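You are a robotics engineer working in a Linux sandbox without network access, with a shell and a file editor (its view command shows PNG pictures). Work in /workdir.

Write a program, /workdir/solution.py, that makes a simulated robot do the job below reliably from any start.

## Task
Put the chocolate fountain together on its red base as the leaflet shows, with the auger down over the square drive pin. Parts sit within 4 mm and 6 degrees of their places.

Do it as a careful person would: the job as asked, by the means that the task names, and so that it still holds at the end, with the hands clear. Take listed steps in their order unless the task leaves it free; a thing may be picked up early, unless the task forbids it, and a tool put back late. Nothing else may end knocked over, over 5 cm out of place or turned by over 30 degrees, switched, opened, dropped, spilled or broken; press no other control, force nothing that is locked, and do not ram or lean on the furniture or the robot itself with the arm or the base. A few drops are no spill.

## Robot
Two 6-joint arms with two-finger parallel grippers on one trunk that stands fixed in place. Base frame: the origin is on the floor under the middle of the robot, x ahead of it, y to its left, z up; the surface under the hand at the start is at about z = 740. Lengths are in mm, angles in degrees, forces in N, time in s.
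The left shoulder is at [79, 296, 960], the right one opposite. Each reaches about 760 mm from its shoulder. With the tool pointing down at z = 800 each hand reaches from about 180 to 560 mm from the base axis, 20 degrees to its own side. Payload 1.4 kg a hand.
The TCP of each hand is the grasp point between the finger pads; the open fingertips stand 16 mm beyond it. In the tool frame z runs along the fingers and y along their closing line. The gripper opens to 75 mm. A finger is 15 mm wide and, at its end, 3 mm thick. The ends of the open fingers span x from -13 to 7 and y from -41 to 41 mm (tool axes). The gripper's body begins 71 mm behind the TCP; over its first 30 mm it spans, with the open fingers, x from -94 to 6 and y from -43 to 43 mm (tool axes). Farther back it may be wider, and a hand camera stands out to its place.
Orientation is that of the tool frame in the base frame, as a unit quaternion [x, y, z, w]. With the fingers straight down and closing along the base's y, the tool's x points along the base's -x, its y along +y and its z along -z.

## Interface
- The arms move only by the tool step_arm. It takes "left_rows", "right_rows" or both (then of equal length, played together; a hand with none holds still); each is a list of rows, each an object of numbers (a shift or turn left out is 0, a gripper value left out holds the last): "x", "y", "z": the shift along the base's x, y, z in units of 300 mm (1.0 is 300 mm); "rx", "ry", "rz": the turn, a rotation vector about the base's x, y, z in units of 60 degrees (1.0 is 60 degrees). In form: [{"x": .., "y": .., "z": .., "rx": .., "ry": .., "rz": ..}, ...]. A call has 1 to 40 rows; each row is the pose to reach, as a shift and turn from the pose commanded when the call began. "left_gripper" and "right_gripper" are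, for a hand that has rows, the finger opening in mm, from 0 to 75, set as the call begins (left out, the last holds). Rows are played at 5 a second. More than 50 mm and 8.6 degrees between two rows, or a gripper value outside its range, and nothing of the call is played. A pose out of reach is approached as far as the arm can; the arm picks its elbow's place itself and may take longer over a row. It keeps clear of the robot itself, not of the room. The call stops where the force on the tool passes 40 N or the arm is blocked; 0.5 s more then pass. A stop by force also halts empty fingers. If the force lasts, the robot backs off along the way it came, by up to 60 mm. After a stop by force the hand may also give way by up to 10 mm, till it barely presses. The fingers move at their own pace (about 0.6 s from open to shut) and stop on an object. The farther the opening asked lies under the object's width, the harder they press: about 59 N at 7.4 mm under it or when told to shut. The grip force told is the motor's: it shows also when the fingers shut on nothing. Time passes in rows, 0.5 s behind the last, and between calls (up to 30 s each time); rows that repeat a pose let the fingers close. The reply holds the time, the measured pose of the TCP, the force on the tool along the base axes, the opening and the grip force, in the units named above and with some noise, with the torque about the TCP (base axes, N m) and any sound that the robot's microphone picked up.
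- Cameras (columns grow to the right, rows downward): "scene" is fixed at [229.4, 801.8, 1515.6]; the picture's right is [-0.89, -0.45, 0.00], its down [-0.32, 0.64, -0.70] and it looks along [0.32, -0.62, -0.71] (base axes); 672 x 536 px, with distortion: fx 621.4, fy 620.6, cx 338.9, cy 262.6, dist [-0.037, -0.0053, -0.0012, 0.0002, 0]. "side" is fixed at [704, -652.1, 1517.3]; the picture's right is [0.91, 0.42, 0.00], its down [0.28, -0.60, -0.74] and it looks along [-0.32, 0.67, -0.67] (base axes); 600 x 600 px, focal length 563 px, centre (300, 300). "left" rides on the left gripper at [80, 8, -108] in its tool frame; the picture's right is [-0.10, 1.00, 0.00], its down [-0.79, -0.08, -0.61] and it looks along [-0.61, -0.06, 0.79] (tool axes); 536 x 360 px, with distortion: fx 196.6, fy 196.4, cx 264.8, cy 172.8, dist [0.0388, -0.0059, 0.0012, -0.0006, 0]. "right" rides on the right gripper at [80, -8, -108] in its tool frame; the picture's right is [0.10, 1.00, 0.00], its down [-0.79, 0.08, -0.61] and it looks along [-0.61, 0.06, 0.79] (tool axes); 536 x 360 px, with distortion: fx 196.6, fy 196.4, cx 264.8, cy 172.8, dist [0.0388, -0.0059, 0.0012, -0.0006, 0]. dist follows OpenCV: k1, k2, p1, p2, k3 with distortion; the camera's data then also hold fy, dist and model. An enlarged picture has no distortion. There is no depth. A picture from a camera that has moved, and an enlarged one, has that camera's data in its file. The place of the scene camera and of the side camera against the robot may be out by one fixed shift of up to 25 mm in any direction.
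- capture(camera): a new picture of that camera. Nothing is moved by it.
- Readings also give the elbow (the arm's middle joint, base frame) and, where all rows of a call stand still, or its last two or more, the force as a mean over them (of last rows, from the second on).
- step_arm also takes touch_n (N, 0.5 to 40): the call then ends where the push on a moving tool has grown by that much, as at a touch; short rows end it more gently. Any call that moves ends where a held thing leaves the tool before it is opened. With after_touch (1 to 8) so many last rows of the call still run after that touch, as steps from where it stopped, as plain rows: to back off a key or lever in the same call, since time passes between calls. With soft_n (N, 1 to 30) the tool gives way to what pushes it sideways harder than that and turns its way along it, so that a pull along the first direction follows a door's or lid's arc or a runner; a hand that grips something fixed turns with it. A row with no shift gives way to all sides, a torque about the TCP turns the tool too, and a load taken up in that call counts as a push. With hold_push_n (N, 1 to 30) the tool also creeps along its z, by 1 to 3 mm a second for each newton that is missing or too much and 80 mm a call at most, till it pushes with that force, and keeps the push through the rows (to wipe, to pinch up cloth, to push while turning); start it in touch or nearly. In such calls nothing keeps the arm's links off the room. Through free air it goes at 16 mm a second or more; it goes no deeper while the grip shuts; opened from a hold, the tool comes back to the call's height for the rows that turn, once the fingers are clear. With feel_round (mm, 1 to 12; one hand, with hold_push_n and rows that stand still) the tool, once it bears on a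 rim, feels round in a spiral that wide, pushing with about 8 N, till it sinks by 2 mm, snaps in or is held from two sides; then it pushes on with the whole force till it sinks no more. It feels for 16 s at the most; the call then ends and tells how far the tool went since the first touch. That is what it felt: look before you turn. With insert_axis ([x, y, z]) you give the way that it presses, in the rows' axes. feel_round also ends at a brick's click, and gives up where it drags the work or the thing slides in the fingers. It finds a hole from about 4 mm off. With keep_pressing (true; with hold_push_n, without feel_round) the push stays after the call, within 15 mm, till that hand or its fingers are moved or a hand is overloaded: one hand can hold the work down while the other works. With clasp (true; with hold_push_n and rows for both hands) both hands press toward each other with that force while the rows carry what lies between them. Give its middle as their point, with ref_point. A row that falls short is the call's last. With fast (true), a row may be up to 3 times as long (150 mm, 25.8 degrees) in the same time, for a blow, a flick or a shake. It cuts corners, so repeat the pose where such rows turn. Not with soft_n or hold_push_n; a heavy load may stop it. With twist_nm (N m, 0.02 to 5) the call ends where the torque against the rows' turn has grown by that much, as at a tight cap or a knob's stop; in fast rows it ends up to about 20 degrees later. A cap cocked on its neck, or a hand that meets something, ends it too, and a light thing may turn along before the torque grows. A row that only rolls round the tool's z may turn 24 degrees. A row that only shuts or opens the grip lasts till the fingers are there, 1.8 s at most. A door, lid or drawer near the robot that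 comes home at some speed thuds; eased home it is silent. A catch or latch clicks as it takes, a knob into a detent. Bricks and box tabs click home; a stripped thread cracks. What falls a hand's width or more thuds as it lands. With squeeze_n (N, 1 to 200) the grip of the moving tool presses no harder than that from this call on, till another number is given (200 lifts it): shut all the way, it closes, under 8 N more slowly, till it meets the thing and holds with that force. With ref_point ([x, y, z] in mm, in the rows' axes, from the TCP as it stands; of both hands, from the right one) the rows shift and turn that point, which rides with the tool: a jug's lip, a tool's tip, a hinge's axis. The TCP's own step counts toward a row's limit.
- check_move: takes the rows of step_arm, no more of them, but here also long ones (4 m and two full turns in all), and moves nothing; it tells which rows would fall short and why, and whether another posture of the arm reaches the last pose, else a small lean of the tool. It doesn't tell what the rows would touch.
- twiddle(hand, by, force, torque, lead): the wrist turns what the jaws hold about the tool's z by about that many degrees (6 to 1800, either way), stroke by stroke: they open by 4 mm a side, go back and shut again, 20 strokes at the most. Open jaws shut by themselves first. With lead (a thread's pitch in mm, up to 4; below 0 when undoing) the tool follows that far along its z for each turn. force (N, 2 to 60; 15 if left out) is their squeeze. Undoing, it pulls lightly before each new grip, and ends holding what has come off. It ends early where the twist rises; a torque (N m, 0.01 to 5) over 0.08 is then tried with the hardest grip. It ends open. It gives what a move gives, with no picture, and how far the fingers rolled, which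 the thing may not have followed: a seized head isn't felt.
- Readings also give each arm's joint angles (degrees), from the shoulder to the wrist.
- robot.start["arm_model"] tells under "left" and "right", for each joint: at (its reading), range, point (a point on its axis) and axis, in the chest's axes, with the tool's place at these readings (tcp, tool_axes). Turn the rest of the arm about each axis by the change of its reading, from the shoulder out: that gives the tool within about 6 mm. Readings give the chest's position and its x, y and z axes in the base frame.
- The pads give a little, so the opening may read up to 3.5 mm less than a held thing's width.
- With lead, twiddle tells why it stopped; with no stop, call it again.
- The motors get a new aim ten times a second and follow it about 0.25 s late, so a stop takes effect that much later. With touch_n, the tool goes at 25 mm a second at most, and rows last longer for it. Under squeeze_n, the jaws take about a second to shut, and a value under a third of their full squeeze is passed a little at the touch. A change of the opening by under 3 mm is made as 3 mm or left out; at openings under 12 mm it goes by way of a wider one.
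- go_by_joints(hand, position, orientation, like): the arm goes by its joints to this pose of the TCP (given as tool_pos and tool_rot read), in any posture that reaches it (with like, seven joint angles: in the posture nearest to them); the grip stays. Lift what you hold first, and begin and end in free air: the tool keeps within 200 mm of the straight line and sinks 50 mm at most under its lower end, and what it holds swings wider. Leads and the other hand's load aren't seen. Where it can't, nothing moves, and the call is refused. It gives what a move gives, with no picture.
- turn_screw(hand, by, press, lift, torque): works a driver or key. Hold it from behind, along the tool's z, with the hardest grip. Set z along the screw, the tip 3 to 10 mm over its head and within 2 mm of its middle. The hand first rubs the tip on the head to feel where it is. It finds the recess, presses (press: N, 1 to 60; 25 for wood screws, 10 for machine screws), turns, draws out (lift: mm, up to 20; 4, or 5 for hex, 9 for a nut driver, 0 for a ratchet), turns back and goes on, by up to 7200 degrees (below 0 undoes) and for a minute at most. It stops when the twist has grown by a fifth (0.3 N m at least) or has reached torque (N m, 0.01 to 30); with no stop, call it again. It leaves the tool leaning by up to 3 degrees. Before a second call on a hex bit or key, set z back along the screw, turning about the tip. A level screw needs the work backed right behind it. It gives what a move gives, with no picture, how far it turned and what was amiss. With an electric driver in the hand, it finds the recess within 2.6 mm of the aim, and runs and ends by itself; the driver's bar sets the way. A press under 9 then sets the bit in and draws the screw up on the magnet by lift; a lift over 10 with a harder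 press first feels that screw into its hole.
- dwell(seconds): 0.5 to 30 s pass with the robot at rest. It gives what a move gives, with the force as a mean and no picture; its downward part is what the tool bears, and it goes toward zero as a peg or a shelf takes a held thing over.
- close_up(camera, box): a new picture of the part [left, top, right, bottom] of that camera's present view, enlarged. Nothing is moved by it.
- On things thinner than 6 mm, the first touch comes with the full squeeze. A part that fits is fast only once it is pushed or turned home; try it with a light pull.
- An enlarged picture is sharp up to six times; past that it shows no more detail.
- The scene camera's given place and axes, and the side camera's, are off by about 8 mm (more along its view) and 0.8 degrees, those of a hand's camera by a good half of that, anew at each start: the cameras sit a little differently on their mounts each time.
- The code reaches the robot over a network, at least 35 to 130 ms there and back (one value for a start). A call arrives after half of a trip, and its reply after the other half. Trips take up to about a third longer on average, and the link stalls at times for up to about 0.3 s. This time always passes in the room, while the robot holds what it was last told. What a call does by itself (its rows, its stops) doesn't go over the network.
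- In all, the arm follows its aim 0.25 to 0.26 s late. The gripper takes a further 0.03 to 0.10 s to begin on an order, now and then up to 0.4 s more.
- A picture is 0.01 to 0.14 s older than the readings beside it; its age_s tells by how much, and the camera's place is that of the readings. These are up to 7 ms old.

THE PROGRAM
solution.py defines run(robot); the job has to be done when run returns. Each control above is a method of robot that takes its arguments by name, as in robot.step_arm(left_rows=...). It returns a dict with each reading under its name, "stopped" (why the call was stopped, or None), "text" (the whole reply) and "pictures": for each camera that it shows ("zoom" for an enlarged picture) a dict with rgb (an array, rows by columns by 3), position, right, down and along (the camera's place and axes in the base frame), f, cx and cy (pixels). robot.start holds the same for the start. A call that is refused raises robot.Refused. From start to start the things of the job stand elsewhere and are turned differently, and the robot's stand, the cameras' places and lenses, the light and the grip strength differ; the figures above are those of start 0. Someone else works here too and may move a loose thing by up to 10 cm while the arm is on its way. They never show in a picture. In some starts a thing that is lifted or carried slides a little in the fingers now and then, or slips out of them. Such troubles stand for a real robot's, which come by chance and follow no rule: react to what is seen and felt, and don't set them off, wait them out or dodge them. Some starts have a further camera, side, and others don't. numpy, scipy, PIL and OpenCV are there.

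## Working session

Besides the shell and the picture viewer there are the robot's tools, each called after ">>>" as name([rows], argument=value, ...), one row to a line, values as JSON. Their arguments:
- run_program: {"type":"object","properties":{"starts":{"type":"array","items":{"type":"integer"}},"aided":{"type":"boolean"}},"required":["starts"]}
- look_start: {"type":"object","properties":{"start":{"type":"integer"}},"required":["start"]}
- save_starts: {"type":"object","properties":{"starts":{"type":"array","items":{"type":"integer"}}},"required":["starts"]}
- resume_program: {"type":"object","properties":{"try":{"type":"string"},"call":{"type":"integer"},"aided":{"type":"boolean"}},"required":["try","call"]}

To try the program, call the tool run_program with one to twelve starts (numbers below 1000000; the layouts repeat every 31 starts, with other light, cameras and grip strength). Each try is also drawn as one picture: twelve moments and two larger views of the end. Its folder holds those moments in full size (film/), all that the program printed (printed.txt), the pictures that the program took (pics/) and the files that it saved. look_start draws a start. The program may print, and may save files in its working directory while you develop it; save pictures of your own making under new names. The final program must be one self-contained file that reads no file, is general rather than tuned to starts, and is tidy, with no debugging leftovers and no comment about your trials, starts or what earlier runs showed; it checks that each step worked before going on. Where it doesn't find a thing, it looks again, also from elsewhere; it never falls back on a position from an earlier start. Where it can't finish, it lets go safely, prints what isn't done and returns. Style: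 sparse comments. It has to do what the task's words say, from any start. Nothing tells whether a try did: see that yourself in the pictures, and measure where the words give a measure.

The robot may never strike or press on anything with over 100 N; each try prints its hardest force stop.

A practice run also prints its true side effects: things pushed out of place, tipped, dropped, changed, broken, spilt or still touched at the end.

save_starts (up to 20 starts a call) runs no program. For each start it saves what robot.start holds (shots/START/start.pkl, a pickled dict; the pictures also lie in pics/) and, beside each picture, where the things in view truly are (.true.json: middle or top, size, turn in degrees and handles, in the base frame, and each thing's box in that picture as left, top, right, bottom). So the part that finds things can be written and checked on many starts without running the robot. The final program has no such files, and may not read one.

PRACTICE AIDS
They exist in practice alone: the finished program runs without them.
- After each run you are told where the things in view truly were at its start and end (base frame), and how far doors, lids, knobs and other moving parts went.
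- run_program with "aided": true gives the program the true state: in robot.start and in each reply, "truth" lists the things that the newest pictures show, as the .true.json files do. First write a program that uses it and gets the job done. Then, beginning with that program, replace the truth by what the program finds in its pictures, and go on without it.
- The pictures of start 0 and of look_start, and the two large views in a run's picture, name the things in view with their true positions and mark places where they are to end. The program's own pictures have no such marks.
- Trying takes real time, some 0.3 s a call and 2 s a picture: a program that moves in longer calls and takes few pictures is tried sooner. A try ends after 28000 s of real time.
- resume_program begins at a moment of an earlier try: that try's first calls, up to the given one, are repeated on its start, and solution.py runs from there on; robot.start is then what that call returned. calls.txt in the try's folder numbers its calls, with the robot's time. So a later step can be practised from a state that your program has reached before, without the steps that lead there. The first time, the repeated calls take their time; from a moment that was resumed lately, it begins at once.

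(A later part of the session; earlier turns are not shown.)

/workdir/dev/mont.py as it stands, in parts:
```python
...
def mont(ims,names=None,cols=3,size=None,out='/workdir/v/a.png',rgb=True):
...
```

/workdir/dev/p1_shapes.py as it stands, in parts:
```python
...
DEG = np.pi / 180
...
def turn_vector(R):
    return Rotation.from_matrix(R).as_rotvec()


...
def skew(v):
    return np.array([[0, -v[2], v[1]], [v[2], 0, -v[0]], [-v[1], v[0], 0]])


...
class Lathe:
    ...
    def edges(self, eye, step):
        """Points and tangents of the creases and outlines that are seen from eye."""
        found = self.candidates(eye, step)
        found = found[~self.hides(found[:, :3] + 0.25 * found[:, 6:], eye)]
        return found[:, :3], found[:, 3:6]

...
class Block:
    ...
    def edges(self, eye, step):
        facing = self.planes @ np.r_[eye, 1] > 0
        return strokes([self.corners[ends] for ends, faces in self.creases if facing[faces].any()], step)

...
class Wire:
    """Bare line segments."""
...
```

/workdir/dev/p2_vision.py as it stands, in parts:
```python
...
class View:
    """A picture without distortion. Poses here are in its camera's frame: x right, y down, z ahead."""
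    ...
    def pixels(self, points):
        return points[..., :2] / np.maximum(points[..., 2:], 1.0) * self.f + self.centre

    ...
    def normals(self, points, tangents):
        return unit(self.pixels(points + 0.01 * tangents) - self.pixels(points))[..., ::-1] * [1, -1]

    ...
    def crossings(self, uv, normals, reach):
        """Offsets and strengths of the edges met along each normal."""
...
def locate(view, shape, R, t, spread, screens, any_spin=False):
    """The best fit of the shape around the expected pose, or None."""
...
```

```bash
cd /workdir; cat dev/x_base.py; cat dev/e2.py; cat dev/t_err.py; cat dev/t_scan.py; cat dev/mont.py; cat lay.py
```

```text
import numpy as np, cv2, pickle, time
from scipy.spatial.transform import Rotation as Rot
def rotv(v): return Rot.from_rotvec(v).as_matrix()
def logr(R): return Rot.from_matrix(R).as_rotvec()
def tool(az, tilt):
    return rotv([0,0,np.radians(az)]) @ rotv([0,-np.radians(tilt),0]) @ np.diag([-1.,1,-1])
AX={'left':np.array([60,300.]),'right':np.array([60,-300.])}
def azim(h,p): d=np.array(p[:2])-AX[h]; return np.degrees(np.arctan2(d[1],d[0]))
class X:
    def __init__(s,robot):
        s.r=robot; s.last=robot.start; s.log=[]; s.truth={}
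        s.cmd={h:s.pose(h) for h in AX}
        s.note(robot.start)
    def note(s,r):
        if 'left_tool_pos' in r: s.last=r
        for t in r.get('truth') or []: s.truth[t['name']]=t
        return r
    def pose(s,h): return np.array(s.last[h+'_tool_pos']), Rot.from_quat(s.last[h+'_tool_rot']).as_matrix()
    def move(s,h,p,R,step=30,hold=0,grip=None,quiet=False,**kw):
        p0,R0=s.cmd[h]; d=np.array(p)-p0; w=logr(R@R0.T)
        n=int(max(1,np.ceil(np.linalg.norm(d)/step),np.ceil(np.degrees(np.linalg.norm(w))/6)))
        rows=[dict(zip('x y z rx ry rz'.split(),map(float,np.r_[d*t/300,np.degrees(w)*t/60]))) for t in list(np.arange(1,n+1)/n)+[1]*hold]
        if grip is not None: kw[h+'_gripper']=grip
        r=s.note(s.r.step_arm(**{h+'_rows':rows},**kw))
        s.cmd[h]=(np.array(p,float),R)
        pm,Rm=s.pose(h)
        if not quiet: print(h,'cmd',np.round(p,1),'err',np.round(pm-p,1),np.round(np.degrees(logr(Rm@R.T)),1),'F',r[h+'_ft_force'],'q',r[h+'_joint angles'],'op',r[h+'_opening'],r['stopped'])
        return r
    def snap(s,cam,name,box=None):
        r=s.note(s.r.capture(camera=cam) if box is None else s.r.close_up(camera=cam,box=[float(b) for b in box]))
        p=r['pictures'][cam if box is None else 'zoom']
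        s.log.append(dict(name=name,cam=cam,box=box,pic=p,read={k:v for k,v in s.last.items() if k not in('pictures','text','truth')},truth=r.get('truth')))
        return p
    def zoom(s,cam,name,P,rad):
        p=s.snap(cam,name+'_f') if cam in AX else s.r.start['pictures'][cam]
        d=np.array(P)-p['position']; z=d@p['along']; u=p['cx']+p['f']*(d@p['right'])/z; v=p['cy']+p['f']*(d@p['down'])/z; k=p['f']*rad/z
        H,W=p['rgb'].shape[:2]
        return s.snap(cam,name,[max(0,u-k),max(0,v-k),min(W,u+k),min(H,v+k)])
    def save(s): pickle.dump(s.log,open('log.pkl','wb'))
def run(robot):
    x=X(robot); T=dict(x.truth); rng=np.random.default_rng(1)
    try:
        b=np.array(T['fountain base']['centre']); w=np.array(T['fountain bowl']['centre']); l=np.array(T['large fountain tier']['centre'])
        x.move('right',[250,-420,980],tool(-30,20),quiet=True)
        def at(h,c,z,tilt,daz=0,back=0):
            R=tool(azim(h,c)+daz,tilt); p=np.array([c[0],c[1],z])-back*tool(azim(h,c),90)[:,2]
            x.move(h,p,R,hold=2,quiet=True); x.snap(h,f'{z}_{tilt}_{daz}_{back}')
        for z in(1060,1020,980,940,900,880,900,940,980): at('left',b,z,45,0,30)
        for t in(15,25,35,45,55,65,55,35): at('left',b,920,t,0,30)
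        for d in(-40,-20,0,20,40,20,0,-20): at('left',b,920,40,d,30)
        for k in(120,80,40,0,40,80): at('left',b,920,35,0,k)
        for a in(.25,.5,.75,1,.5): at('left',b+a*(w-b),920,30,0,50)
        for z,t in((880,30),(840,30),(820,30),(820,15),(820,40),(920,30)): at('left',w,z,t,0,20)
        at('left',b,940,30,0,50)
        for z,t in((940,30),(860,30),(820,30),(820,45),(940,45)): at('left',l,z,t,0,30)
    finally: x.save()
exec(open('p1_shapes.py').read()); exec(open('p2_vision.py').read())
import pickle,json,glob,time,sys
NAMES={'fountain base':'base','fountain bowl':'bowl','long tower tube':'long tube','short tower tube':'short tube','large fountain tier':'large tier','small fountain tier':'small tier','fountain crown':'crown'}
run=sys.argv[1]; L=pickle.load(open(f'../runs/{run}/log.pkl','rb')); T={}
for l in L:
    for t in l['truth']:
        if t['name'] in NAMES: T[NAMES[t['name']]]=np.array(t['centre'][:2]+[740.])
E=np.zeros(6); out=[]
for k,l in enumerate(L):
    v=View(l['pic']); r=l['read']; Rt=Rotation.from_quat(r['left_tool_rot']).as_matrix(); pt=np.array(r['left_tool_pos'])
    S=np.diag(([8**2]*3+[(4*DEG)**2]*3) if k==0 else ([5**2]*3+[(1.5*DEG)**2]*3)); used=[]
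    def cam(E): Q=Rt@turn(E[3:])@Rt.T; return Q@v.R,pt+Rt@E[:3]+Q@(v.p-pt)
    for n in sorted(T,key=lambda n:length(T[n]-pt)/SHAPES[n].size**.7)[:5]:
        sh=SHAPES[n]
        def pose(E): Rc,pc=cam(E); return Rc.T,Rc.T@(T[n]-pc)
        R,t=pose(E); J=np.array([difference(sh,*pose(E+1e-5*e),R,t)/1e-5 for e in np.eye(6)]).T
        f=locate(v,sh,R,t,J@S@J.T+np.diag([.5]*3+[1e-5]*3),[])
        if f is None or f.support<.22 or f.count<40: continue
        F=np.diag([.4**2]*3+[(.2*DEG)**2]*3); H=f.information; A=np.linalg.inv(np.eye(6)+H@F); Hm=A@H; E0=E.copy()
        for it in range(3):
            R,t=pose(E); d=difference(sh,f.R,f.t,R,t); g=A@(f.pull+H@d)+Hm@J@(E-E0)
            E=E0+np.linalg.solve(np.linalg.inv(S)+J.T@Hm@J,J.T@g)
        S=np.linalg.inv(np.linalg.inv(S)+J.T@Hm@J); used.append(f'{n[:2]}{f.support*100:.0f}')
    out.append((E.copy(),S,Rt,pt,r['left_joint angles']))
    print(l['name'].ljust(14),'tool',E[:3].round(1),(E[3:]/DEG).round(1),'base',(Rt@E[:3]).round(1),'q',np.delete(np.round(r['left_joint angles']).astype(int),2),*used[:3])
pickle.dump(out,open(f'err_{run}.pkl','wb'))
exec(open('p1_shapes.py').read()); exec(open('p2_vision.py').read())
import pickle,json,glob,time,sys
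NAMES={'fountain base':'base','fountain bowl':'bowl','long tower tube':'long tube','short tower tube':'short tube','large fountain tier':'large tier','small fountain tier':'small tier','fountain crown':'crown','fountain auger':'auger','peg block':'peg block'}
xs,ys=np.arange(180,880,3.),np.arange(-420,740,3.)
for s in range(int(sys.argv[1]),int(sys.argv[2])):
    st=pickle.load(open(f'../shots/{s}/start.pkl','rb')); T={}
    for f in glob.glob(f'../shots/{s}/pics/*.true.json'):
        for t in json.load(open(f))['things']:
            if t['name'] in NAMES: T[NAMES[t['name']]]=np.array(t['centre'][:2])
    T['peg block']=T['auger']
    for cam in('scene','side'):
        v=View(st['pictures'][cam]); t0=time.time(); o=[]
        for n in ['base','bowl','auger','peg block','long tube','large tier','short tube','small tier','crown']:
            sh=SHAPES[n]; turns=[turn(UP*k*sh.period/6) for k in range(6)] if sh.period else [np.eye(3)]
            sc,_,_=scan(v,(v.R,v.p),sh,xs,ys,752 if n=='auger' else 740,[],turns)
            pk=(sc==cv2.dilate(sc,np.ones((9,9))))&(sc>0.02); i,j=np.nonzero(pk); k=np.argsort(-sc[i,j]); i,j=i[k],j[k]
            d=length(np.c_[xs[i],ys[j]]-T[n]); r=np.nonzero(d<40)[0]
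            o.append(f"{n[:2]} {r[0]}:{sc[i[r[0]],j[r[0]]]*100:.0f}/{sc[i[d>=40][0],j[d>=40][0]]*100:.0f}" if len(r) else n[:2]+' -')
        print(s,cam[:2],f'{time.time()-t0:.0f}s g{v.grain:.1f}',' | '.join(o))
import cv2,numpy as np
def mont(ims,names=None,cols=3,size=None,out='/workdir/v/a.png',rgb=True):
    if size is None: size=(max(i.shape[1] for i in ims),max(i.shape[0] for i in ims))
    o=[]
    for k,im in enumerate(ims):
        im=np.ascontiguousarray(im[:,:,::-1] if rgb else im)
        s=min(size[0]/im.shape[1],size[1]/im.shape[0])
        if abs(s-1)>1e-3: im=cv2.resize(im,(int(im.shape[1]*s),int(im.shape[0]*s)),interpolation=cv2.INTER_AREA if s<1 else cv2.INTER_CUBIC)
        c=np.zeros((size[1],size[0],3),np.uint8); c[:im.shape[0],:im.shape[1]]=im
        if names: cv2.putText(c,str(names[k]),(4,16),0,0.5,(0,255,255),1)
        o.append(c)
    while len(o)%cols: o.append(np.zeros_like(o[0]))
    cv2.imwrite(out,np.vstack([np.hstack(o[i:i+cols]) for i in range(0,len(o),cols)]))
import pickle, json, glob, numpy as np
for s in range(40):
    st=pickle.load(open(f'shots/{s}/start.pkl','rb'))
    T={}
    for f in glob.glob(f'shots/{s}/pics/*.true.json'):
        for t in json.load(open(f))['things']: T[t['name']]=t
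    print(s, list(st['pictures']), 'scene',st['pictures']['scene']['position'].round(), 'L',st['left_tool_pos'],'R',st['right_tool_pos'], st['chest position'])
    print('    ',' | '.join(f"{n.replace('fountain ','').replace('tower ','')} {t['centre'][0]:.0f},{t['centre'][1]:.0f},{t['foot_top_z'][0]:.0f} {t['size'][0]:.0f}x{t['size'][2]:.0f}" for n,t in T.items()))
```

View /workdir/start0/pics/000_scene.png

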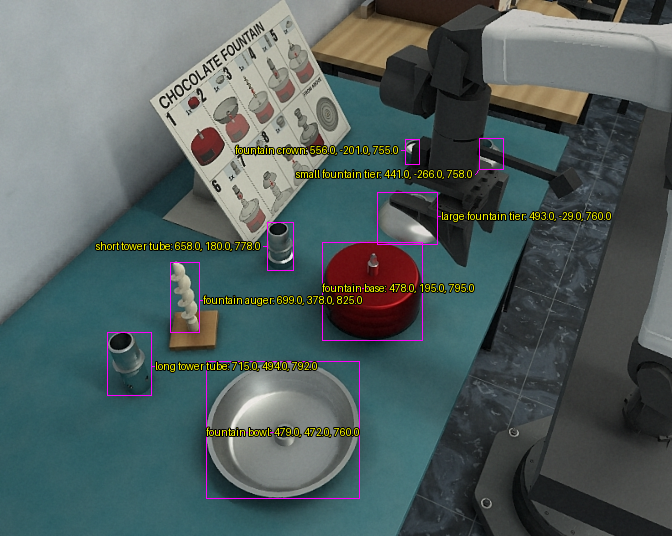

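View /workdir/start0/pics/000_side.png

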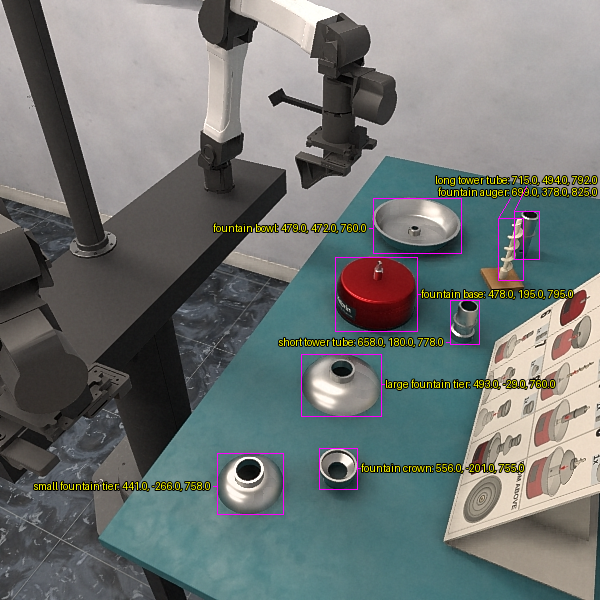

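```bash
cd /workdir; python3 lay.py | head -64; cd dev; python3 t_err.py 005_start12
```

```text
0 ['scene', 'right', 'left', 'side'] scene [ 229.  802. 1516.] L [322.1, 230.5, 984.9] R [286.7, -424.7, 983.0] [0.1, -0.0, 960.1]
     base 478,195,740 160x110 | bowl 479,472,740 198x40 | auger 699,378,752 26x146 | long tube 715,494,740 44x105 | large tier 493,-29,740 140x40 | short tube 658,180,740 44x76 | small tier 441,-266,740 100x36 | crown 556,-201,740 56x31
1 ['scene', 'right', 'left', 'side'] scene [ 368. -639. 1455.] L [230.4, 493.7, 983.9] R [270.9, -43.0, 985.3] [-0.2, 0.0, 959.9]
     base 431,205,740 160x110 | bowl 481,457,740 198x40 | auger 715,342,752 26x146 | long tube 751,219,740 44x105 | large tier 479,-52,740 140x40 | short tube 577,274,740 44x76 | small tier 408,-273,740 100x36 | crown 636,-141,740 56x31
2 ['scene', 'right', 'left', 'side'] scene [ 601. -285. 1650.] L [285.6, 273.4, 985.5] R [271.6, -18.1, 985.1] [0.0, -0.0, 959.8]
     base 471,259,740 160x110 | bowl 406,588,740 198x40 | auger 509,418,752 26x146 | long tube 669,291,740 44x105 | large tier 368,36,740 140x40 | short tube 373,383,740 44x76 | small tier 341,-147,740 100x36 | crown 459,-127,740 56x31 | peg block 509,418,740 70x30
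3 ['scene', 'right', 'left', 'side'] scene [ 326. -628. 1584.] L [235.9, 489.7, 983.9] R [282.8, -431.9, 1005.7] [-0.1, -0.1, 959.9]
     base 412,190,740 160x110 | bowl 499,432,740 198x40 | auger 777,267,752 26x146 | long tube 613,210,740 44x105 | large tier 445,-23,740 140x40 | short tube 617,-100,740 44x76 | small tier 527,-249,740 100x36 | crown 607,33,740 56x31
4 ['scene', 'right', 'left', 'side'] scene [ 675.  630. 1669.] L [218.0, 512.0, 982.4] R [265.0, -65.8, 985.0] [-0.1, 0.1, 960.1]
     base 336,207,740 160x110 | bowl 351,459,740 198x40 | auger 491,271,752 26x146 | long tube 519,390,740 44x105 | large tier 473,-165,740 140x40 | short tube 608,343,740 44x76 | small tier 323,-28,740 100x36 | crown 523,65,740 56x31 | peg block 491,271,740 70x30
5 ['scene', 'right', 'left', 'side'] scene [ 755.  806. 1502.] L [349.3, 232.2, 985.0] R [281.2, -434.6, 983.8] [-0.0, -0.0, 960.2]
     base 438,184,740 160x110 | bowl 463,489,740 198x40 | auger 634,303,752 26x146 | long tube 636,63,740 44x105 | large tier 403,-49,740 140x40 | short tube 545,-60,740 44x76 | small tier 475,-305,740 100x36 | crown 648,-123,740 56x31 | peg block 634,303,740 70x30
6 ['scene', 'right', 'left', 'side'] scene [-191.  576. 1957.] L [247.5, 478.9, 1013.5] R [274.4, -445.4, 1008.8] [0.1, -0.1, 960.0]
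     base 528,156,740 160x110 | bowl 481,463,740 198x40 | auger 711,259,752 26x146 | long tube 722,421,740 44x105 | large tier 471,-39,740 140x40 | short tube 501,-172,740 44x76 | small tier 473,-306,740 100x36 | crown 427,-170,740 56x31
7 ['scene', 'right', 'left', 'side'] scene [ 692.  866. 1488.] L [281.8, 388.4, 985.3] R [270.1, 31.0, 984.1] [0.0, -0.2, 960.0]
     base 396,301,740 160x110 | bowl 384,513,740 198x40 | auger 570,444,752 26x146 | long tube 596,357,740 44x105 | large tier 246,118,740 140x40 | short tube 490,-8,740 44x76 | small tier 316,-58,740 100x36 | crown 399,93,740 56x31 | peg block 570,444,740 70x30 | leaflet 679,4,740 420x265
8 ['scene', 'right', 'left', 'side'] scene [ 607.  880. 1533.] L [267.8, 412.8, 985.3] R [271.4, 13.5, 984.1] [0.0, 0.0, 959.9]
     base 392,319,740 160x110 | bowl 332,549,740 198x40 | auger 510,526,752 26x146 | long tube 555,645,740 44x105 | large tier 314,127,740 140x40 | short tube 543,417,740 44x76 | small tier 504,-47,740 100x36 | crown 536,213,740 56x31 | peg block 510,526,740 70x30
9 ['scene', 'right', 'left', 'side'] scene [-516. -986. 1814.] L [317.5, 280.1, 1024.4] R [273.1, 0.1, 985.0] [-0.0, 0.1, 959.9]
     base 345,220,740 160x110 | bowl 311,509,740 198x40 | auger 479,464,752 26x146 | long tube 459,561,740 44x105 | large tier 244,9,740 140x40 | short tube 541,-77,740 44x76 | small tier 395,-139,740 100x36 | crown 525,34,740 56x31 | peg block 479,464,740 70x30
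10 ['scene', 'right', 'left', 'side'] scene [ 680. -275. 1668.] L [303.4, 249.3, 985.6] R [263.9, -70.6, 985.2] [0.0, 0.2, 959.9]
     base 385,191,740 160x110 | bowl 332,467,740 198x40 | auger 498,424,752 26x146 | long tube 240,145,740 44x105 | large tier 254,-69,740 140x40 | short tube 509,47,740 44x76 | small tier 397,-259,740 100x36 | crown 391,-34,740 56x31 | peg block 498,424,740 70x30
11 ['scene', 'right', 'left', 'side'] scene [ 636. -668. 1813.] L [316.7, 235.8, 985.0] R [263.3, -79.6, 1023.5] [-0.0, 0.0, 959.9]
     base 402,197,740 160x110 | bowl 396,481,740 198x40 | auger 720,225,752 26x146 | long tube 568,373,740 44x105 | large tier 359,-5,740 140x40 | short tube 569,287,740 44x76 | small tier 477,-175,740 100x36 | crown 531,-54,740 56x31
12 ['scene', 'right', 'left', 'side'] scene [ 110.  739. 1455.] L [320.0, 230.1, 985.5] R [317.5, -103.5, 985.4] [0.0, 0.1, 960.0]
     base 448,197,740 160x110 | bowl 450,416,740 198x40 | auger 728,241,752 26x146 | long tube 656,479,740 44x105 | large tier 466,2,740 140x40 | short tube 608,162,740 44x76 | small tier 416,-262,740 100x36 | crown 609,-25,740 56x31
13 ['scene', 'right', 'left', 'side'] scene [ 716. -437. 1458.] L [284.5, 274.7, 985.4] R [272.3, -18.9, 1006.9] [0.1, -0.2, 960.0]
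     base 403,240,740 160x110 | bowl 447,468,740 198x40 | auger 719,332,752 26x146 | long tube 685,496,740 44x105 | large tier 394,53,740 140x40 | short tube 544,12,740 44x76 | small tier 390,-121,740 100x36 | crown 583,194,740 56x31
14 ['scene', 'right', 'left', 'side'] scene [ 790. -615. 1960.] L [239.1, 489.0, 973.9] R [266.9, -52.5, 984.7] [-0.1, 0.1, 960.1]
     base 492,153,740 160x110 | bowl 381,400,740 198x40 | auger 630,364,752 26x146 | long tube 633,537,740 44x105 | large tier 378,-63,740 140x40 | short tube 322,150,740 44x76 | small tier 406,-296,740 100x36 | crown 515,-102,740 56x31
15 ['scene', 'right', 'left', 'side'] scene [ 317. -608. 1510.] L [240.6, 484.3, 984.9] R [261.6, -79.5, 984.6] [0.1, -0.0, 960.0]
     base 465,172,740 160x110 | bowl 438,418,740 198x40 | auger 732,265,752 26x146 | long tube 616,511,740 44x105 | large tier 478,-38,740 140x40 | short tube 611,-51,740 44x76 | small tier 397,-273,740 100x36 | crown 606,229,740 56x31
16 ['scene', 'right', 'left', 'side'] scene [ 338. -542. 1651.] L [287.7, 170.9, 985.6] R [279.7, -435.6, 982.9] [0.0, -0.0, 960.0]
     base 501,160,740 160x110 | bowl 464,412,740 198x40 | auger 630,348,752 26x146 | long tube 730,148,740 44x105 | large tier 433,-60,740 140x40 | short tube 571,-152,740 44x76 | small tier 456,-287,740 100x36 | crown 625,-73,740 56x31
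17 ['scene', 'right', 'left', 'side'] scene [ 708.  737. 1662.] L [313.4, 238.8, 985.2] R [268.9, -44.7, 985.5] [0.1, 0.0, 959.9]
     base 449,273,740 160x110 | bowl 437,518,740 198x40 | auger 677,294,752 26x146 | long tube 616,178,740 44x105 | large tier 372,22,740 140x40 | short tube 514,9,740 44x76 | small tier 421,-177,740 100x36 | crown 561,-182,740 56x31 | peg block 677,294,740 70x30
18 ['scene', 'right', 'left', 'side'] scene [ 400. -648. 1405.] L [294.6, 155.7, 1024.1] R [269.7, -45.4, 984.7] [-0.0, 0.0, 960.1]
     base 440,188,740 160x110 | bowl 402,417,740 198x40 | auger 689,310,752 26x146 | long tube 700,183,740 44x105 | large tier 480,-24,740 140x40 | short tube 612,116,740 44x76 | small tier 351,-239,740 100x36 | crown 496,-272,740 56x31
19 ['scene', 'right', 'left', 'side'] scene [ 689. -436. 1545.] L [341.3, 332.7, 985.2] R [271.2, -25.6, 985.0] [0.1, -0.1, 960.2]
     base 519,280,740 160x110 | bowl 448,532,740 198x40 | auger 670,390,752 26x146 | long tube 601,527,740 44x105 | large tier 535,89,740 140x40 | short tube 714,235,740 44x76 | small tier 441,-136,740 100x36 | crown 410,1,740 56x31 | peg block 670,390,740 70x30
20 ['scene', 'right', 'left', 'side'] scene [ 739. -296. 1590.] L [184.2, 528.1, 1018.1] R [271.5, 24.7, 984.5] [-0.0, 0.0, 960.0]
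     base 397,266,740 160x110 | bowl 348,511,740 198x40 | auger 556,405,752 26x146 | long tube 630,509,740 44x105 | large tier 456,56,740 140x40 | short tube 665,392,740 44x76 | small tier 310,-121,740 100x36 | crown 516,-167,740 56x31
21 ['scene', 'right', 'left', 'side'] scene [  49.  714. 1579.] L [282.6, 178.2, 1016.6] R [293.7, -415.8, 983.3] [-0.0, -0.0, 960.0]
     base 476,208,740 160x110 | bowl 515,472,740 198x40 | auger 747,313,752 26x146 | long tube 616,190,740 44x105 | large tier 497,32,740 140x40 | short tube 624,-109,740 44x76 | small tier 402,-179,740 100x36 | crown 536,-104,740 56x31
22 ['scene', 'right', 'left', 'side'] scene [ 622. -360. 1695.] L [293.9, 262.6, 1017.3] R [270.0, -35.4, 985.6] [0.1, 0.1, 959.9]
     base 432,265,740 160x110 | bowl 556,642,740 198x40 | auger 631,412,752 26x146 | long tube 629,312,740 44x105 | large tier 489,27,740 140x40 | short tube 646,196,740 44x76 | small tier 476,-194,740 100x36 | crown 317,8,740 56x31
23 ['scene', 'right', 'left', 'side'] scene [ 219.  841. 1590.] L [297.0, 260.6, 1033.4] R [270.3, -32.2, 985.0] [-0.0, -0.0, 960.1]
     base 399,286,740 160x110 | bowl 402,569,740 198x40 | auger 668,379,752 26x146 | long tube 560,521,740 44x105 | large tier 485,66,740 140x40 | short tube 534,218,740 44x76 | small tier 342,-135,740 100x36 | crown 338,-3,740 56x31
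24 ['scene', 'right', 'left', 'side'] scene [ 198.  712. 1726.] L [229.2, 495.2, 1003.3] R [269.6, -42.3, 985.5] [-0.1, 0.0, 960.1]
     base 389,184,740 160x110 | bowl 478,566,740 198x40 | auger 636,347,752 26x146 | long tube 447,321,740 44x105 | large tier 399,-45,740 140x40 | short tube 586,209,740 44x76 | small tier 504,-246,740 100x36 | crown 709,231,740 56x31
25 ['scene', 'right', 'left', 'side'] scene [  12. -688. 2243.] L [327.8, 218.8, 984.1] R [266.8, -52.7, 984.1] [0.2, 0.0, 960.0]
     base 490,211,740 160x110 | bowl 472,492,740 198x40 | auger 640,361,752 26x146 | long tube 653,260,740 44x105 | large tier 480,15,740 140x40 | short tube 344,263,740 44x76 | small tier 493,-193,740 100x36 | crown 684,36,740 56x31 | peg block 640,361,740 70x30
26 ['scene', 'right', 'left', 'side'] scene [ 385. -535. 1514.] L [220.2, 502.1, 1022.2] R [269.4, -37.7, 985.3] [0.1, -0.0, 960.1]
     base 545,224,740 160x110 | bowl 603,592,740 198x40 | auger 765,304,752 26x146 | long tube 525,390,740 44x105 | large tier 392,3,740 140x40 | short tube 353,151,740 44x76 | small tier 375,-158,740 100x36 | crown 549,-124,740 56x31
27 ['scene', 'right', 'left', 'side'] scene [ 749.  868. 1431.] L [334.4, 282.3, 977.5] R [273.2, -9.5, 984.0] [0.0, -0.1, 960.1]
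     base 420,271,740 160x110 | bowl 368,517,740 198x40 | auger 619,462,752 26x146 | long tube 533,610,740 44x105 | large tier 339,49,740 140x40 | short tube 558,83,740 44x76 | small tier 418,-170,740 100x36 | crown 488,-28,740 56x31 | peg block 619,462,740 70x30
28 ['scene', 'right', 'left', 'side'] scene [ 375. -592. 1413.] L [316.1, 232.3, 984.7] R [267.5, -55.6, 984.8] [-0.0, -0.0, 960.0]
     base 422,191,740 160x110 | bowl 488,514,740 198x40 | auger 801,244,752 26x146 | long tube 679,148,740 44x105 | large tier 435,5,740 140x40 | short tube 605,226,740 44x76 | small tier 429,-190,740 100x36 | crown 634,12,740 56x31
29 ['scene', 'right', 'left', 'side'] scene [ 763.  772. 1606.] L [332.6, 214.9, 985.1] R [267.4, -56.0, 985.2] [0.0, -0.0, 959.9]
     base 513,212,740 160x110 | bowl 498,505,740 198x40 | auger 691,382,752 26x146 | long tube 763,266,740 44x105 | large tier 429,6,740 140x40 | short tube 581,-155,740 44x76 | small tier 396,-151,740 100x36 | crown 392,-270,740 56x31
30 ['scene', 'right', 'left', 'side'] scene [ 791. -570. 1533.] L [297.7, 148.5, 1013.3] R [282.5, -431.0, 983.7] [0.0, -0.0, 960.1]
     base 451,171,740 160x110 | bowl 377,487,740 198x40 | auger 604,351,752 26x146 | long tube 653,483,740 44x105 | large tier 401,-98,740 140x40 | short tube 588,80,740 44x76 | small tier 390,-253,740 100x36 | crown 528,-262,740 56x31
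31 ['scene', 'right', 'left', 'side'] scene [ 348. -633. 1435.] L [230.6, 500.3, 1010.3] R [267.6, -52.8, 1012.5] [0.1, 0.0, 959.9]
     base 478,195,740 160x110 | bowl 479,472,740 198x40 | auger 698,378,752 26x146 | long tube 715,495,740 44x105 | large tier 493,-29,740 140x40 | short tube 658,180,740 44x76 | small tier 441,-266,740 100x36 | crown 556,-201,740 56x31
1060_45_0_30   tool [ 1.7 -2.4 10.6] [8.3 8.1 5.1] base [ 5.4 -3.9 -8.7] q [ 15  -8 103  41  90   0] la32 sh26
1020_45_0_30   tool [ 0.2 -1.5  5.4] [9.3 8.5 5.8] base [ 3.1 -2.4 -3.9] q [ 15  -8 112  32  90   0] la30 sh28
980_45_0_30    tool [3.5 4.3 7.3] [ 8.1 11.9  6.4] base [ 3.7  3.5 -7.7] q [ 15  -8 120  22  90   0] ba24 sh22
940_45_0_30    tool [-4.2  2.6  7.2] [ 8.2 11.   6.4] base [ 8.5  0.5 -2.1] q [ 15  -6 128  12  90   0] ba25
900_45_0_30    tool [-5.3  8.2  6.8] [6.7 9.8 7.1] base [10.4  5.7 -1. ] q [ 15  -2 134   2  90   0] ba27 bo28 sh22
880_45_0_30    tool [-26.2   3.4   3.5] [5.9 9.3 7.7] base [21.2 -2.1 16. ] q [ 15   1 137  -3  90   0] ba43
900_45_0_30    tool [-25.4   3.3   1.1] [7.1 5.6 8.5] base [19.  -1.6 17.1] q [ 15  -1 135   2  90   0] ba37 sh24
940_45_0_30    tool [-20.9   4.2   4.9] [7.6 2.2 8. ] base [18.7 -0.6 11.2] q [ 15  -5 128  12  90   0] ba67
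980_45_0_30    tool [-29.6  14.1   2.1] [ 4.9 -4.   7. ] base [25.4  7.8 19.3] q [ 15  -8 121  22  90   0] la54
920_15_0_30    tool [-14.8  20.2  -2. ] [4.7 0.9 6.8] base [18.5 15.9  5.8] q [15 18 96 50 90  0] ba52 bo22
920_25_0_30    tool [-6.3 10.9 -7.4] [ 4.4 -1.5  9.4] base [5.4 9.8 9.3] q [ 15  10 108  37  90   0] ba72 sh24
920_35_0_30    tool [-4.2  9.5 -9.3] [ 5.4 -2.4  8.2] base [ 0.7  9.7 10.1] q [ 15   3 120  23  90   0] ba82 sh24
920_45_0_30    tool [ -4.6   9.2 -11.3] [ 6.9 -2.8  6.6] base [-2.2 10.1 11.3] q [ 15  -4 131   7  90   0] ba81
920_55_0_30    tool [-7.6  8.4 -9.8] [ 8.2 -2.3  4.8] base [-1.3  9.  11.8] q [ 15  -8 142  -9  90   0] ba80 sh23
920_65_0_30    tool [-9.2  7.7 -9.6] [ 9.2 -2.6  2.6] base [-2.7  8.7 12.4] q [ 15  -9 152 -28  90   0] ba85
920_55_0_30    tool [-7.5  9.8 -9.8] [ 8.3 -2.4  4.5] base [-1.1 10.4 11.8] q [ 15  -9 143  -9  90   0] ba79 sh23
920_35_0_30    tool [ -3.2   9.7 -10. ] [ 5.7 -2.8  7.9] base [-0.5 10.1 10. ] q [ 15   2 120  22  90   0] ba82 sh24
920_40_-40_30  tool [ 0.8  6.2 -9.7] [ 4.9 -0.7  8.7] base [1.1 9.1 7. ] q [  7   5 118  28  62 -41] ba79
920_40_-20_30  tool [ -1.7   8.9 -10.3] [ 5.2 -1.7  8.2] base [ 0.8 10.4  9. ] q [ 10   1 124  18  74 -19] ba81
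920_40_0_30    tool [ -4.6  10.2 -10.1] [ 6.9 -2.6  8.3] base [-0.2 10.6 10.8] q [ 15  -1 126  15  90   0] ba81 sh24
920_40_20_30   tool [ -4.3   6.5 -11.2] [ 3.4 -3.1  2.1] base [-4.5  6.2 11.3] q [ 19   0 124  18 105  19] ba83 lo31
920_40_40_30   tool [ -4.5   5.7 -10.2] [ 0.9 -3.4 -3. ] base [-5.2  3.9 10.7] q [ 23   5 118  28 118  40] ba80 bo54 sh56
920_40_20_30   tool [ -3.6   2.9 -11.2] [-0.6 -3.4 -2.6] base [-4.7  2.4 10.9] q [ 20   0 124  18 106  19] ba82 bo69 la74
920_40_0_30    tool [ -3.5   1.6 -10.6] [-1.8 -2.9 -2. ] base [-3.6  2.6 10.4] q [ 15  -1 126  15  90   0] ba81 bo88 la75
920_40_-20_30  tool [-2.3  0.3 -9.7] [-3.  -2.  -1.5] base [-3.6  2.7  8.9] q [ 10   0 124  18  75 -19] ba83 la70 sh54
920_35_0_120   tool [ -1.9   5.9 -10.1] [-1.6 -3.1 -1.9] base [-2.6  6.9  9.4] q [ 14 -18 138  25  90   0] ba72 bo68 la75
920_35_0_80    tool [ -2.6   4.5 -10. ] [-1.8 -2.9 -2. ] base [-2.3  5.3  9.7] q [ 15  -9 131  23  90   0] ba76 bo71 la79
920_35_0_40    tool [-2.3  3.4 -9.8] [-1.9 -3.  -2. ] base [-2.7  4.3  9.3] q [ 15   0 123  22  90   0] ba80 bo88 la81
920_35_0_0     tool [-2.5  2.  -9.5] [-2.  -2.9 -2. ] base [-2.8  2.9  9.2] q [ 15   8 114  23  90   0] ba81 bo86 la74
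920_35_0_40    tool [ -2.5   2.4 -10. ] [-1.9 -3.  -1.9] base [-3.   3.3  9.6] q [ 15   0 123  22  90   0] ba80 bo88 la80
920_35_0_80    tool [ -2.8   4.4 -10.4] [-1.8 -3.  -2. ] base [-2.5  5.3 10.1] q [ 15  -9 131  23  90   0] ba77 bo73 la80
920_30_0_50    tool [-2.   5.7 -8.1] [-1.5 -3.1 -1.8] base [-1.6  6.   8. ] q [  7  -1 122  29  90   0] ba77 bo75 la76
920_30_0_50    tool [-1.6  8.4 -6.3] [-1.  -3.2 -1.8] base [-2.   8.4  6.2] q [ -1  -1 122  29  90   0] bo79 ba78 la49
920_30_0_50    tool [-2.3  9.2 -4.2] [-0.9 -3.1 -1.8] base [-1.5  9.   4.8] q [ -9   0 121  29  90   0] bo82 ba72 lo55
920_30_0_50    tool [-2.2  8.7 -2.3] [-1.  -3.1 -2.1] base [-1.7  8.6  3.1] q [-17   3 118  29  90   0] bo82 ba67 lo67
920_30_0_50    tool [-1.3  9.7 -6.1] [-1.1 -3.2 -2. ] base [-2.1  9.7  5.8] q [ -1  -1 121  29  89   0] bo80 ba78 la49
880_30_0_20    tool [-2.2  7.1 -3.4] [-1.1 -3.3 -2. ] base [-1.8  6.8  4. ] q [-16  12 117  21  90   0] bo83 ba50 lo68
840_30_0_20    tool [-3.1  6.9 -3.4] [-1.1 -3.1 -2. ] base [-1.   6.9  4.6] q [-16  16 121  12  90   0] bo79 ba52 lo67
820_30_0_20    tool [-4.1  6.7 -4. ] [-1.3 -2.9 -2.1] base [-0.5  6.8  5.5] q [-16  19 123   7  90   0] bo80 ba49 lo62
820_15_0_20    tool [-2.7  6.  -1.2] [-1.4 -3.  -1.8] base [0.4 6.4 1.9] q [-17  29 105  31  90   0] bo74 ba57 lo53
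820_40_0_20    tool [-5.1  6.1 -5.7] [-1.2 -2.8 -2.2] base [-1.4  6.   7.6] q [-17  16 134  -9  90   0] bo80 ba52 lo66
920_30_0_20    tool [-2.3  8.3 -3. ] [-0.9 -3.  -2.1] base [-1.9  8.1  3.8] q [-17   9 111  30  90   0] bo81 ba72 lo67
940_30_0_50    tool [-1.9  4.2 -9.1] [-1.9 -2.9 -2.1] base [-1.7  4.8  8.9] q [ 15   0 116  34  90   0] ba78 bo86 la77
940_30_0_30    tool [-1.7 -2.8 -6.6] [-2.5 -3.1 -1.8] base [-3.1 -1.2  6.5] q [36 26 83 40 90  0] la63 sh68 sm70
860_30_0_30    tool [-2.4 -1.4 -6.6] [-2.4 -2.8 -1.7] base [-1.9 -0.3  6.9] q [36 31 95 24 90  0] la69 sh70 cr63
820_30_0_30    tool [-3.  -3.4 -6.2] [-2.4 -2.9 -1.7] base [-2.5 -2.4  6.9] q [36 35 98 16 90  0] la71 ba64 sh53
820_45_0_30    tool [-5.3 -2.  -8.5] [-2.1 -2.5 -1.6] base [-2.9 -0.3  9.8] q [ 36  29 117 -11  90   0] la81 sh41 cr55
940_45_0_30    tool [-3.9 -3.5 -8.4] [-2.3 -2.9 -1.6] base [-4.6 -1.   8.7] q [ 36  16 105  14  90   0] la82 sh69 sm78
```

```bash
cd /workdir/dev; cat > t_fing.py <<'EOF'
exec(open('p1_shapes.py').read()); exec(open('p2_vision.py').read())
import pickle,sys
from mont import mont
L=pickle.load(open('../runs/004_start0/log.pkl','rb'))
print([(i,l['name'],l['cam']) for i,l in enumerate(L)])
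ims=[]
for s,h in((1,'left'),(2,'right'),(5,'left'),(9,'right')):
    st=pickle.load(open(f'../shots/{s}/start.pkl','rb')); v=View(st['pictures'][h]); ims.append(v.rgb[0:240,130:410])
mont(ims,cols=2,size=(700,600))
EOF
python3 t_fing.py
```

```text
[(0, 'small_fountain_tier_20_50_f', 'right'), (1, 'small_fountain_tier_20_50', 'right'), (2, 'small_fountain_tier_45_40_f', 'right'), (3, 'small_fountain_tier_45_40', 'right'), (4, 'grip_r', 'side'), (5, 'grip_r2', 'scene'), (6, 'fountain_crown_20_50_f', 'right'), (7, 'fountain_crown_20_50', 'right'), (8, 'fountain_crown_45_40_f', 'right'), (9, 'fountain_crown_45_40', 'right'), (10, 'large_fountain_tier_20_50_f', 'right'), (11, 'large_fountain_tier_20_50', 'right'), (12, 'large_fountain_tier_45_40_f', 'right'), (13, 'large_fountain_tier_45_40', 'right'), (14, 'fountain_base_20_40_f', 'left'), (15, 'fountain_base_20_40', 'left'), (16, 'pin_f', 'left'), (17, 'pin', 'left'), (18, 'fountain_base_50_40_f', 'left'), (19, 'fountain_base_50_40', 'left'), (20, 'pin2_f', 'left'), (21, 'pin2', 'left'), (22, 'grip_l', 'side'), (23, 'grip_l2', 'scene'), (24, 'fountain_bowl_10_60_f', 'left'), (25, 'fountain_bowl_10_60', 'left'), (26, 'fountain_bowl_35_40_f', 'left'), (27, 'fountain_bowl_35_40', 'left'), (28, 'long_tower_tube_60_50_f', 'left'), (29, 'long_tower_tube_60_50', 'left'), (30, 'fountain_auger_65_50_f', 'left'), (31, 'fountain_auger_65_50', 'left'), (32, 'grip_l3', 'side'), (33, 'grip_l4', 'scene'), (34, 'fingers60', 'left'), (35, 'fingers44', 'left'), (36, 'fingers36', 'left'), (37, 'fingers26', 'left'), (38, 'fingers10', 'left'), (39, 'fingers0', 'left')]
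```

View /workdir/v/a.png

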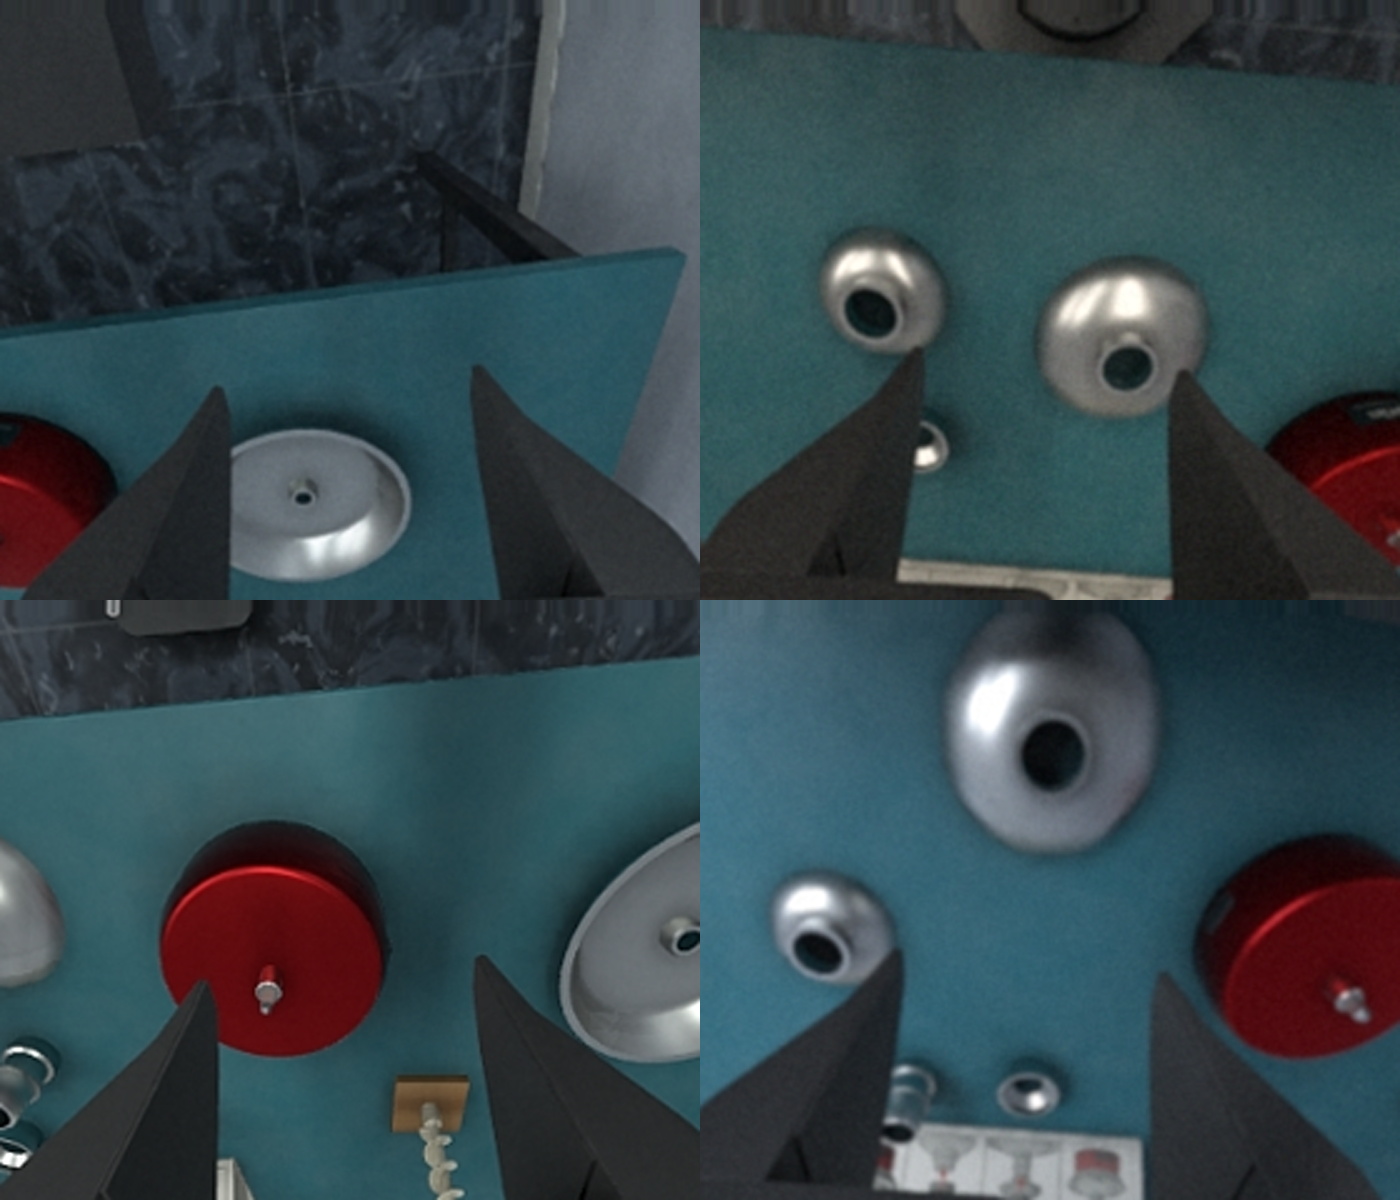

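```bash
cd /workdir/dev; cat > t_fing.py <<'EOF'
exec(open('p1_shapes.py').read()); exec(open('p2_vision.py').read())
import pickle,sys
from mont import mont
LINE=np.array([(-39,1.4,-24),(-17.6,0.3,2.7),(-7.6,0.1,12.5),(6.5,0.3,16),(6.5,2.5,16),(6,2.8,15.4),(6.2,7.5,-11.2),(6.8,22.5,-47.6)])
def wire(op):
    seg=[]
    for s in(1,-1):
        P=(LINE+[0,op/2,0])*[1,s,1]; seg+=list(zip(P[:-1],P[1:]))
    return Wire(seg)
out=[];ims=[];res=[]
for s in range(40):
  st=pickle.load(open(f'../shots/{s}/start.pkl','rb'))
  for h in('left','right'):
    v=View(st['pictures'][h]); Rt=Rotation.from_quat(st[h+'_tool_rot']).as_matrix(); pt=np.array(st[h+'_tool_pos'])
    R,t=v.R.T@Rt,v.R.T@(pt-v.p); w=wire(st[h+'_opening']); m=R@w.middle+t
    J=np.block([[np.eye(3),-skew(m)],[np.zeros((3,3)),np.eye(3)]]); S=J@np.diag([4.**2]*3+[(.5*DEG)**2]*3)@J.T
    f=locate(v,w,R,t,S,[])
    d=f.R@[0,0,10]+f.t-(R@[0,0,10]+t); dw=turn_vector(f.R@R.T)/DEG
    out.append(np.r_[R.T@d,R.T@dw,f.support,st[h+'_opening']])
    P,T=w.edges(None,2.); X=P@f.R.T+f.t; n=v.normals(X,T@f.R.T); o,sg=v.crossings(v.pixels(X),n,3); k=sg.argmax(1); res.append(o[np.arange(len(k)),k])
    if s<2:
        im=cv2.resize(v.rgb,None,fx=4,fy=4,interpolation=cv2.INTER_CUBIC)
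        for u in (v.pixels(X)+.5)*4-.5: cv2.circle(im,tuple(np.round(u).astype(int)),1,(255,255,0),-1)
        ims.append(im[480:1200,560:1560])
out=np.array(out); np.set_printoptions(precision=2,suppress=True,linewidth=150)
for k in(0,1): print(out[k::2].mean(0),out[k::2].std(0))
print(out[:8]); print(np.sort(out[:,6])[:10])
res=np.array(res); P,T=wire(75).edges(None,2.)
n=len(P)//2
for i in range(0,n,2): print(P[i],*[np.round(np.median(res[k::2,j]),2) for k in(0,1) for j in(i,i+n)])
mont(ims,cols=2,size=(700,504))
EOF
python3 t_fing.py
```

```text
[ 0.74  0.78 -0.18 -0.07  0.33 -0.03  0.88 74.99] [3.51 2.61 4.56 0.25 0.26 0.14 0.03 0.09]
[ 0.16  0.27 -1.16  0.07  0.36 -0.01  0.88 74.99] [3.69 2.86 4.83 0.24 0.21 0.15 0.04 0.09]
[[ 2.64  4.77 -2.44  0.13  0.18 -0.24  0.9  75.  ]
 [-1.27  2.29  3.36  0.44  0.48 -0.14  0.92 75.  ]
 [-2.18  1.66  4.24 -0.21 -0.07  0.01  0.89 75.1 ]
 [-4.35  0.8  -0.56 -0.07  0.33  0.14  0.88 75.1 ]
 [ 3.99 -0.87 -0.93  0.12  0.83 -0.2   0.9  74.9 ]
 [ 3.53  3.36  3.78  0.34  0.24 -0.19  0.84 74.9 ]
 [ 0.72  0.99  1.34 -0.33  0.5   0.03  0.9  74.9 ]
 [-3.19 -1.47  1.79  0.19  0.3   0.28  0.9  74.9 ]]
[0.76 0.78 0.79 0.79 0.81 0.82 0.82 0.82 0.83 0.84]
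[-38.37  38.87 -23.21] -0.1 -0.08 0.03 0.11
[-35.85  38.74 -20.07] -0.08 -0.04 0.02 0.07
[-33.34  38.61 -16.93] -0.04 -0.03 0.0 0.01
[-30.82  38.48 -13.79] -0.04 0.01 0.02 0.08
[-28.3   38.35 -10.65] -0.04 0.02 0.0 0.05
[-25.78  38.22  -7.51] -0.03 0.05 -0.03 0.02
[-23.26  38.09  -4.37] -0.01 0.05 -0.06 0.02
[-20.75  37.96  -1.23] 0.0 0.06 -0.06 -0.01
[-18.23  37.83   1.91] 0.0 0.09 -0.1 -0.02
[-15.46  37.76   4.8 ] -0.05 0.08 -0.06 0.04
[-12.6  37.7   7.6] 0.01 0.08 -0.02 0.03
[-9.74 37.64 10.4 ] -0.01 0.09 -0.02 0.04
[-6.59 37.61 12.75] 0.15 -0.2 0.27 -0.09
[-2.56 37.67 13.75] 0.59 -0.83 0.9 -0.56
[ 1.46 37.73 14.75] 0.4 -0.48 0.55 -0.37
[ 5.49 37.79 15.75] -0.04 -0.02 -0.05 0.1
[ 6.25 40.15 15.7 ] -0.03 -0.05 0.08 0.01
[ 6.02 40.84 12.33] 0.02 -0.02 0.02 0.0
[ 6.05 41.57  8.24] 0.06 -0.02 0.04 -0.04
[ 6.08 42.29  4.15] 0.08 -0.01 0.03 -0.03
[ 6.12 43.01  0.05] 0.08 -0.01 0.05 -0.04
[ 6.15 43.73 -4.04] 0.12 -0.01 0.05 -0.05
[ 6.18 44.46 -8.13] 0.12 -0.05 0.04 -0.09
[  6.22  45.39 -12.16] 0.11 -0.13 0.13 -0.12
[  6.28  46.97 -15.99] 0.01 -0.01 0.0 -0.01
[  6.34  48.55 -19.82] -0.01 -0.04 0.02 -0.01
[  6.41  50.13 -23.65] 0.01 -0.04 0.03 0.0
[  6.47  51.71 -27.48] -0.02 -0.03 -0.01 0.01
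[  6.53  53.29 -31.32] 0.0 -0.03 0.03 0.05
[  6.59  54.87 -35.15] -0.03 -0.01 -0.03 0.06
[  6.66  56.45 -38.98] -0.06 0.1 -0.08 0.08
[  6.72  58.03 -42.81] -0.07 0.13 -0.1 0.07
[  6.78  59.61 -46.64] -0.24 0.14 -0.19 0.16
```

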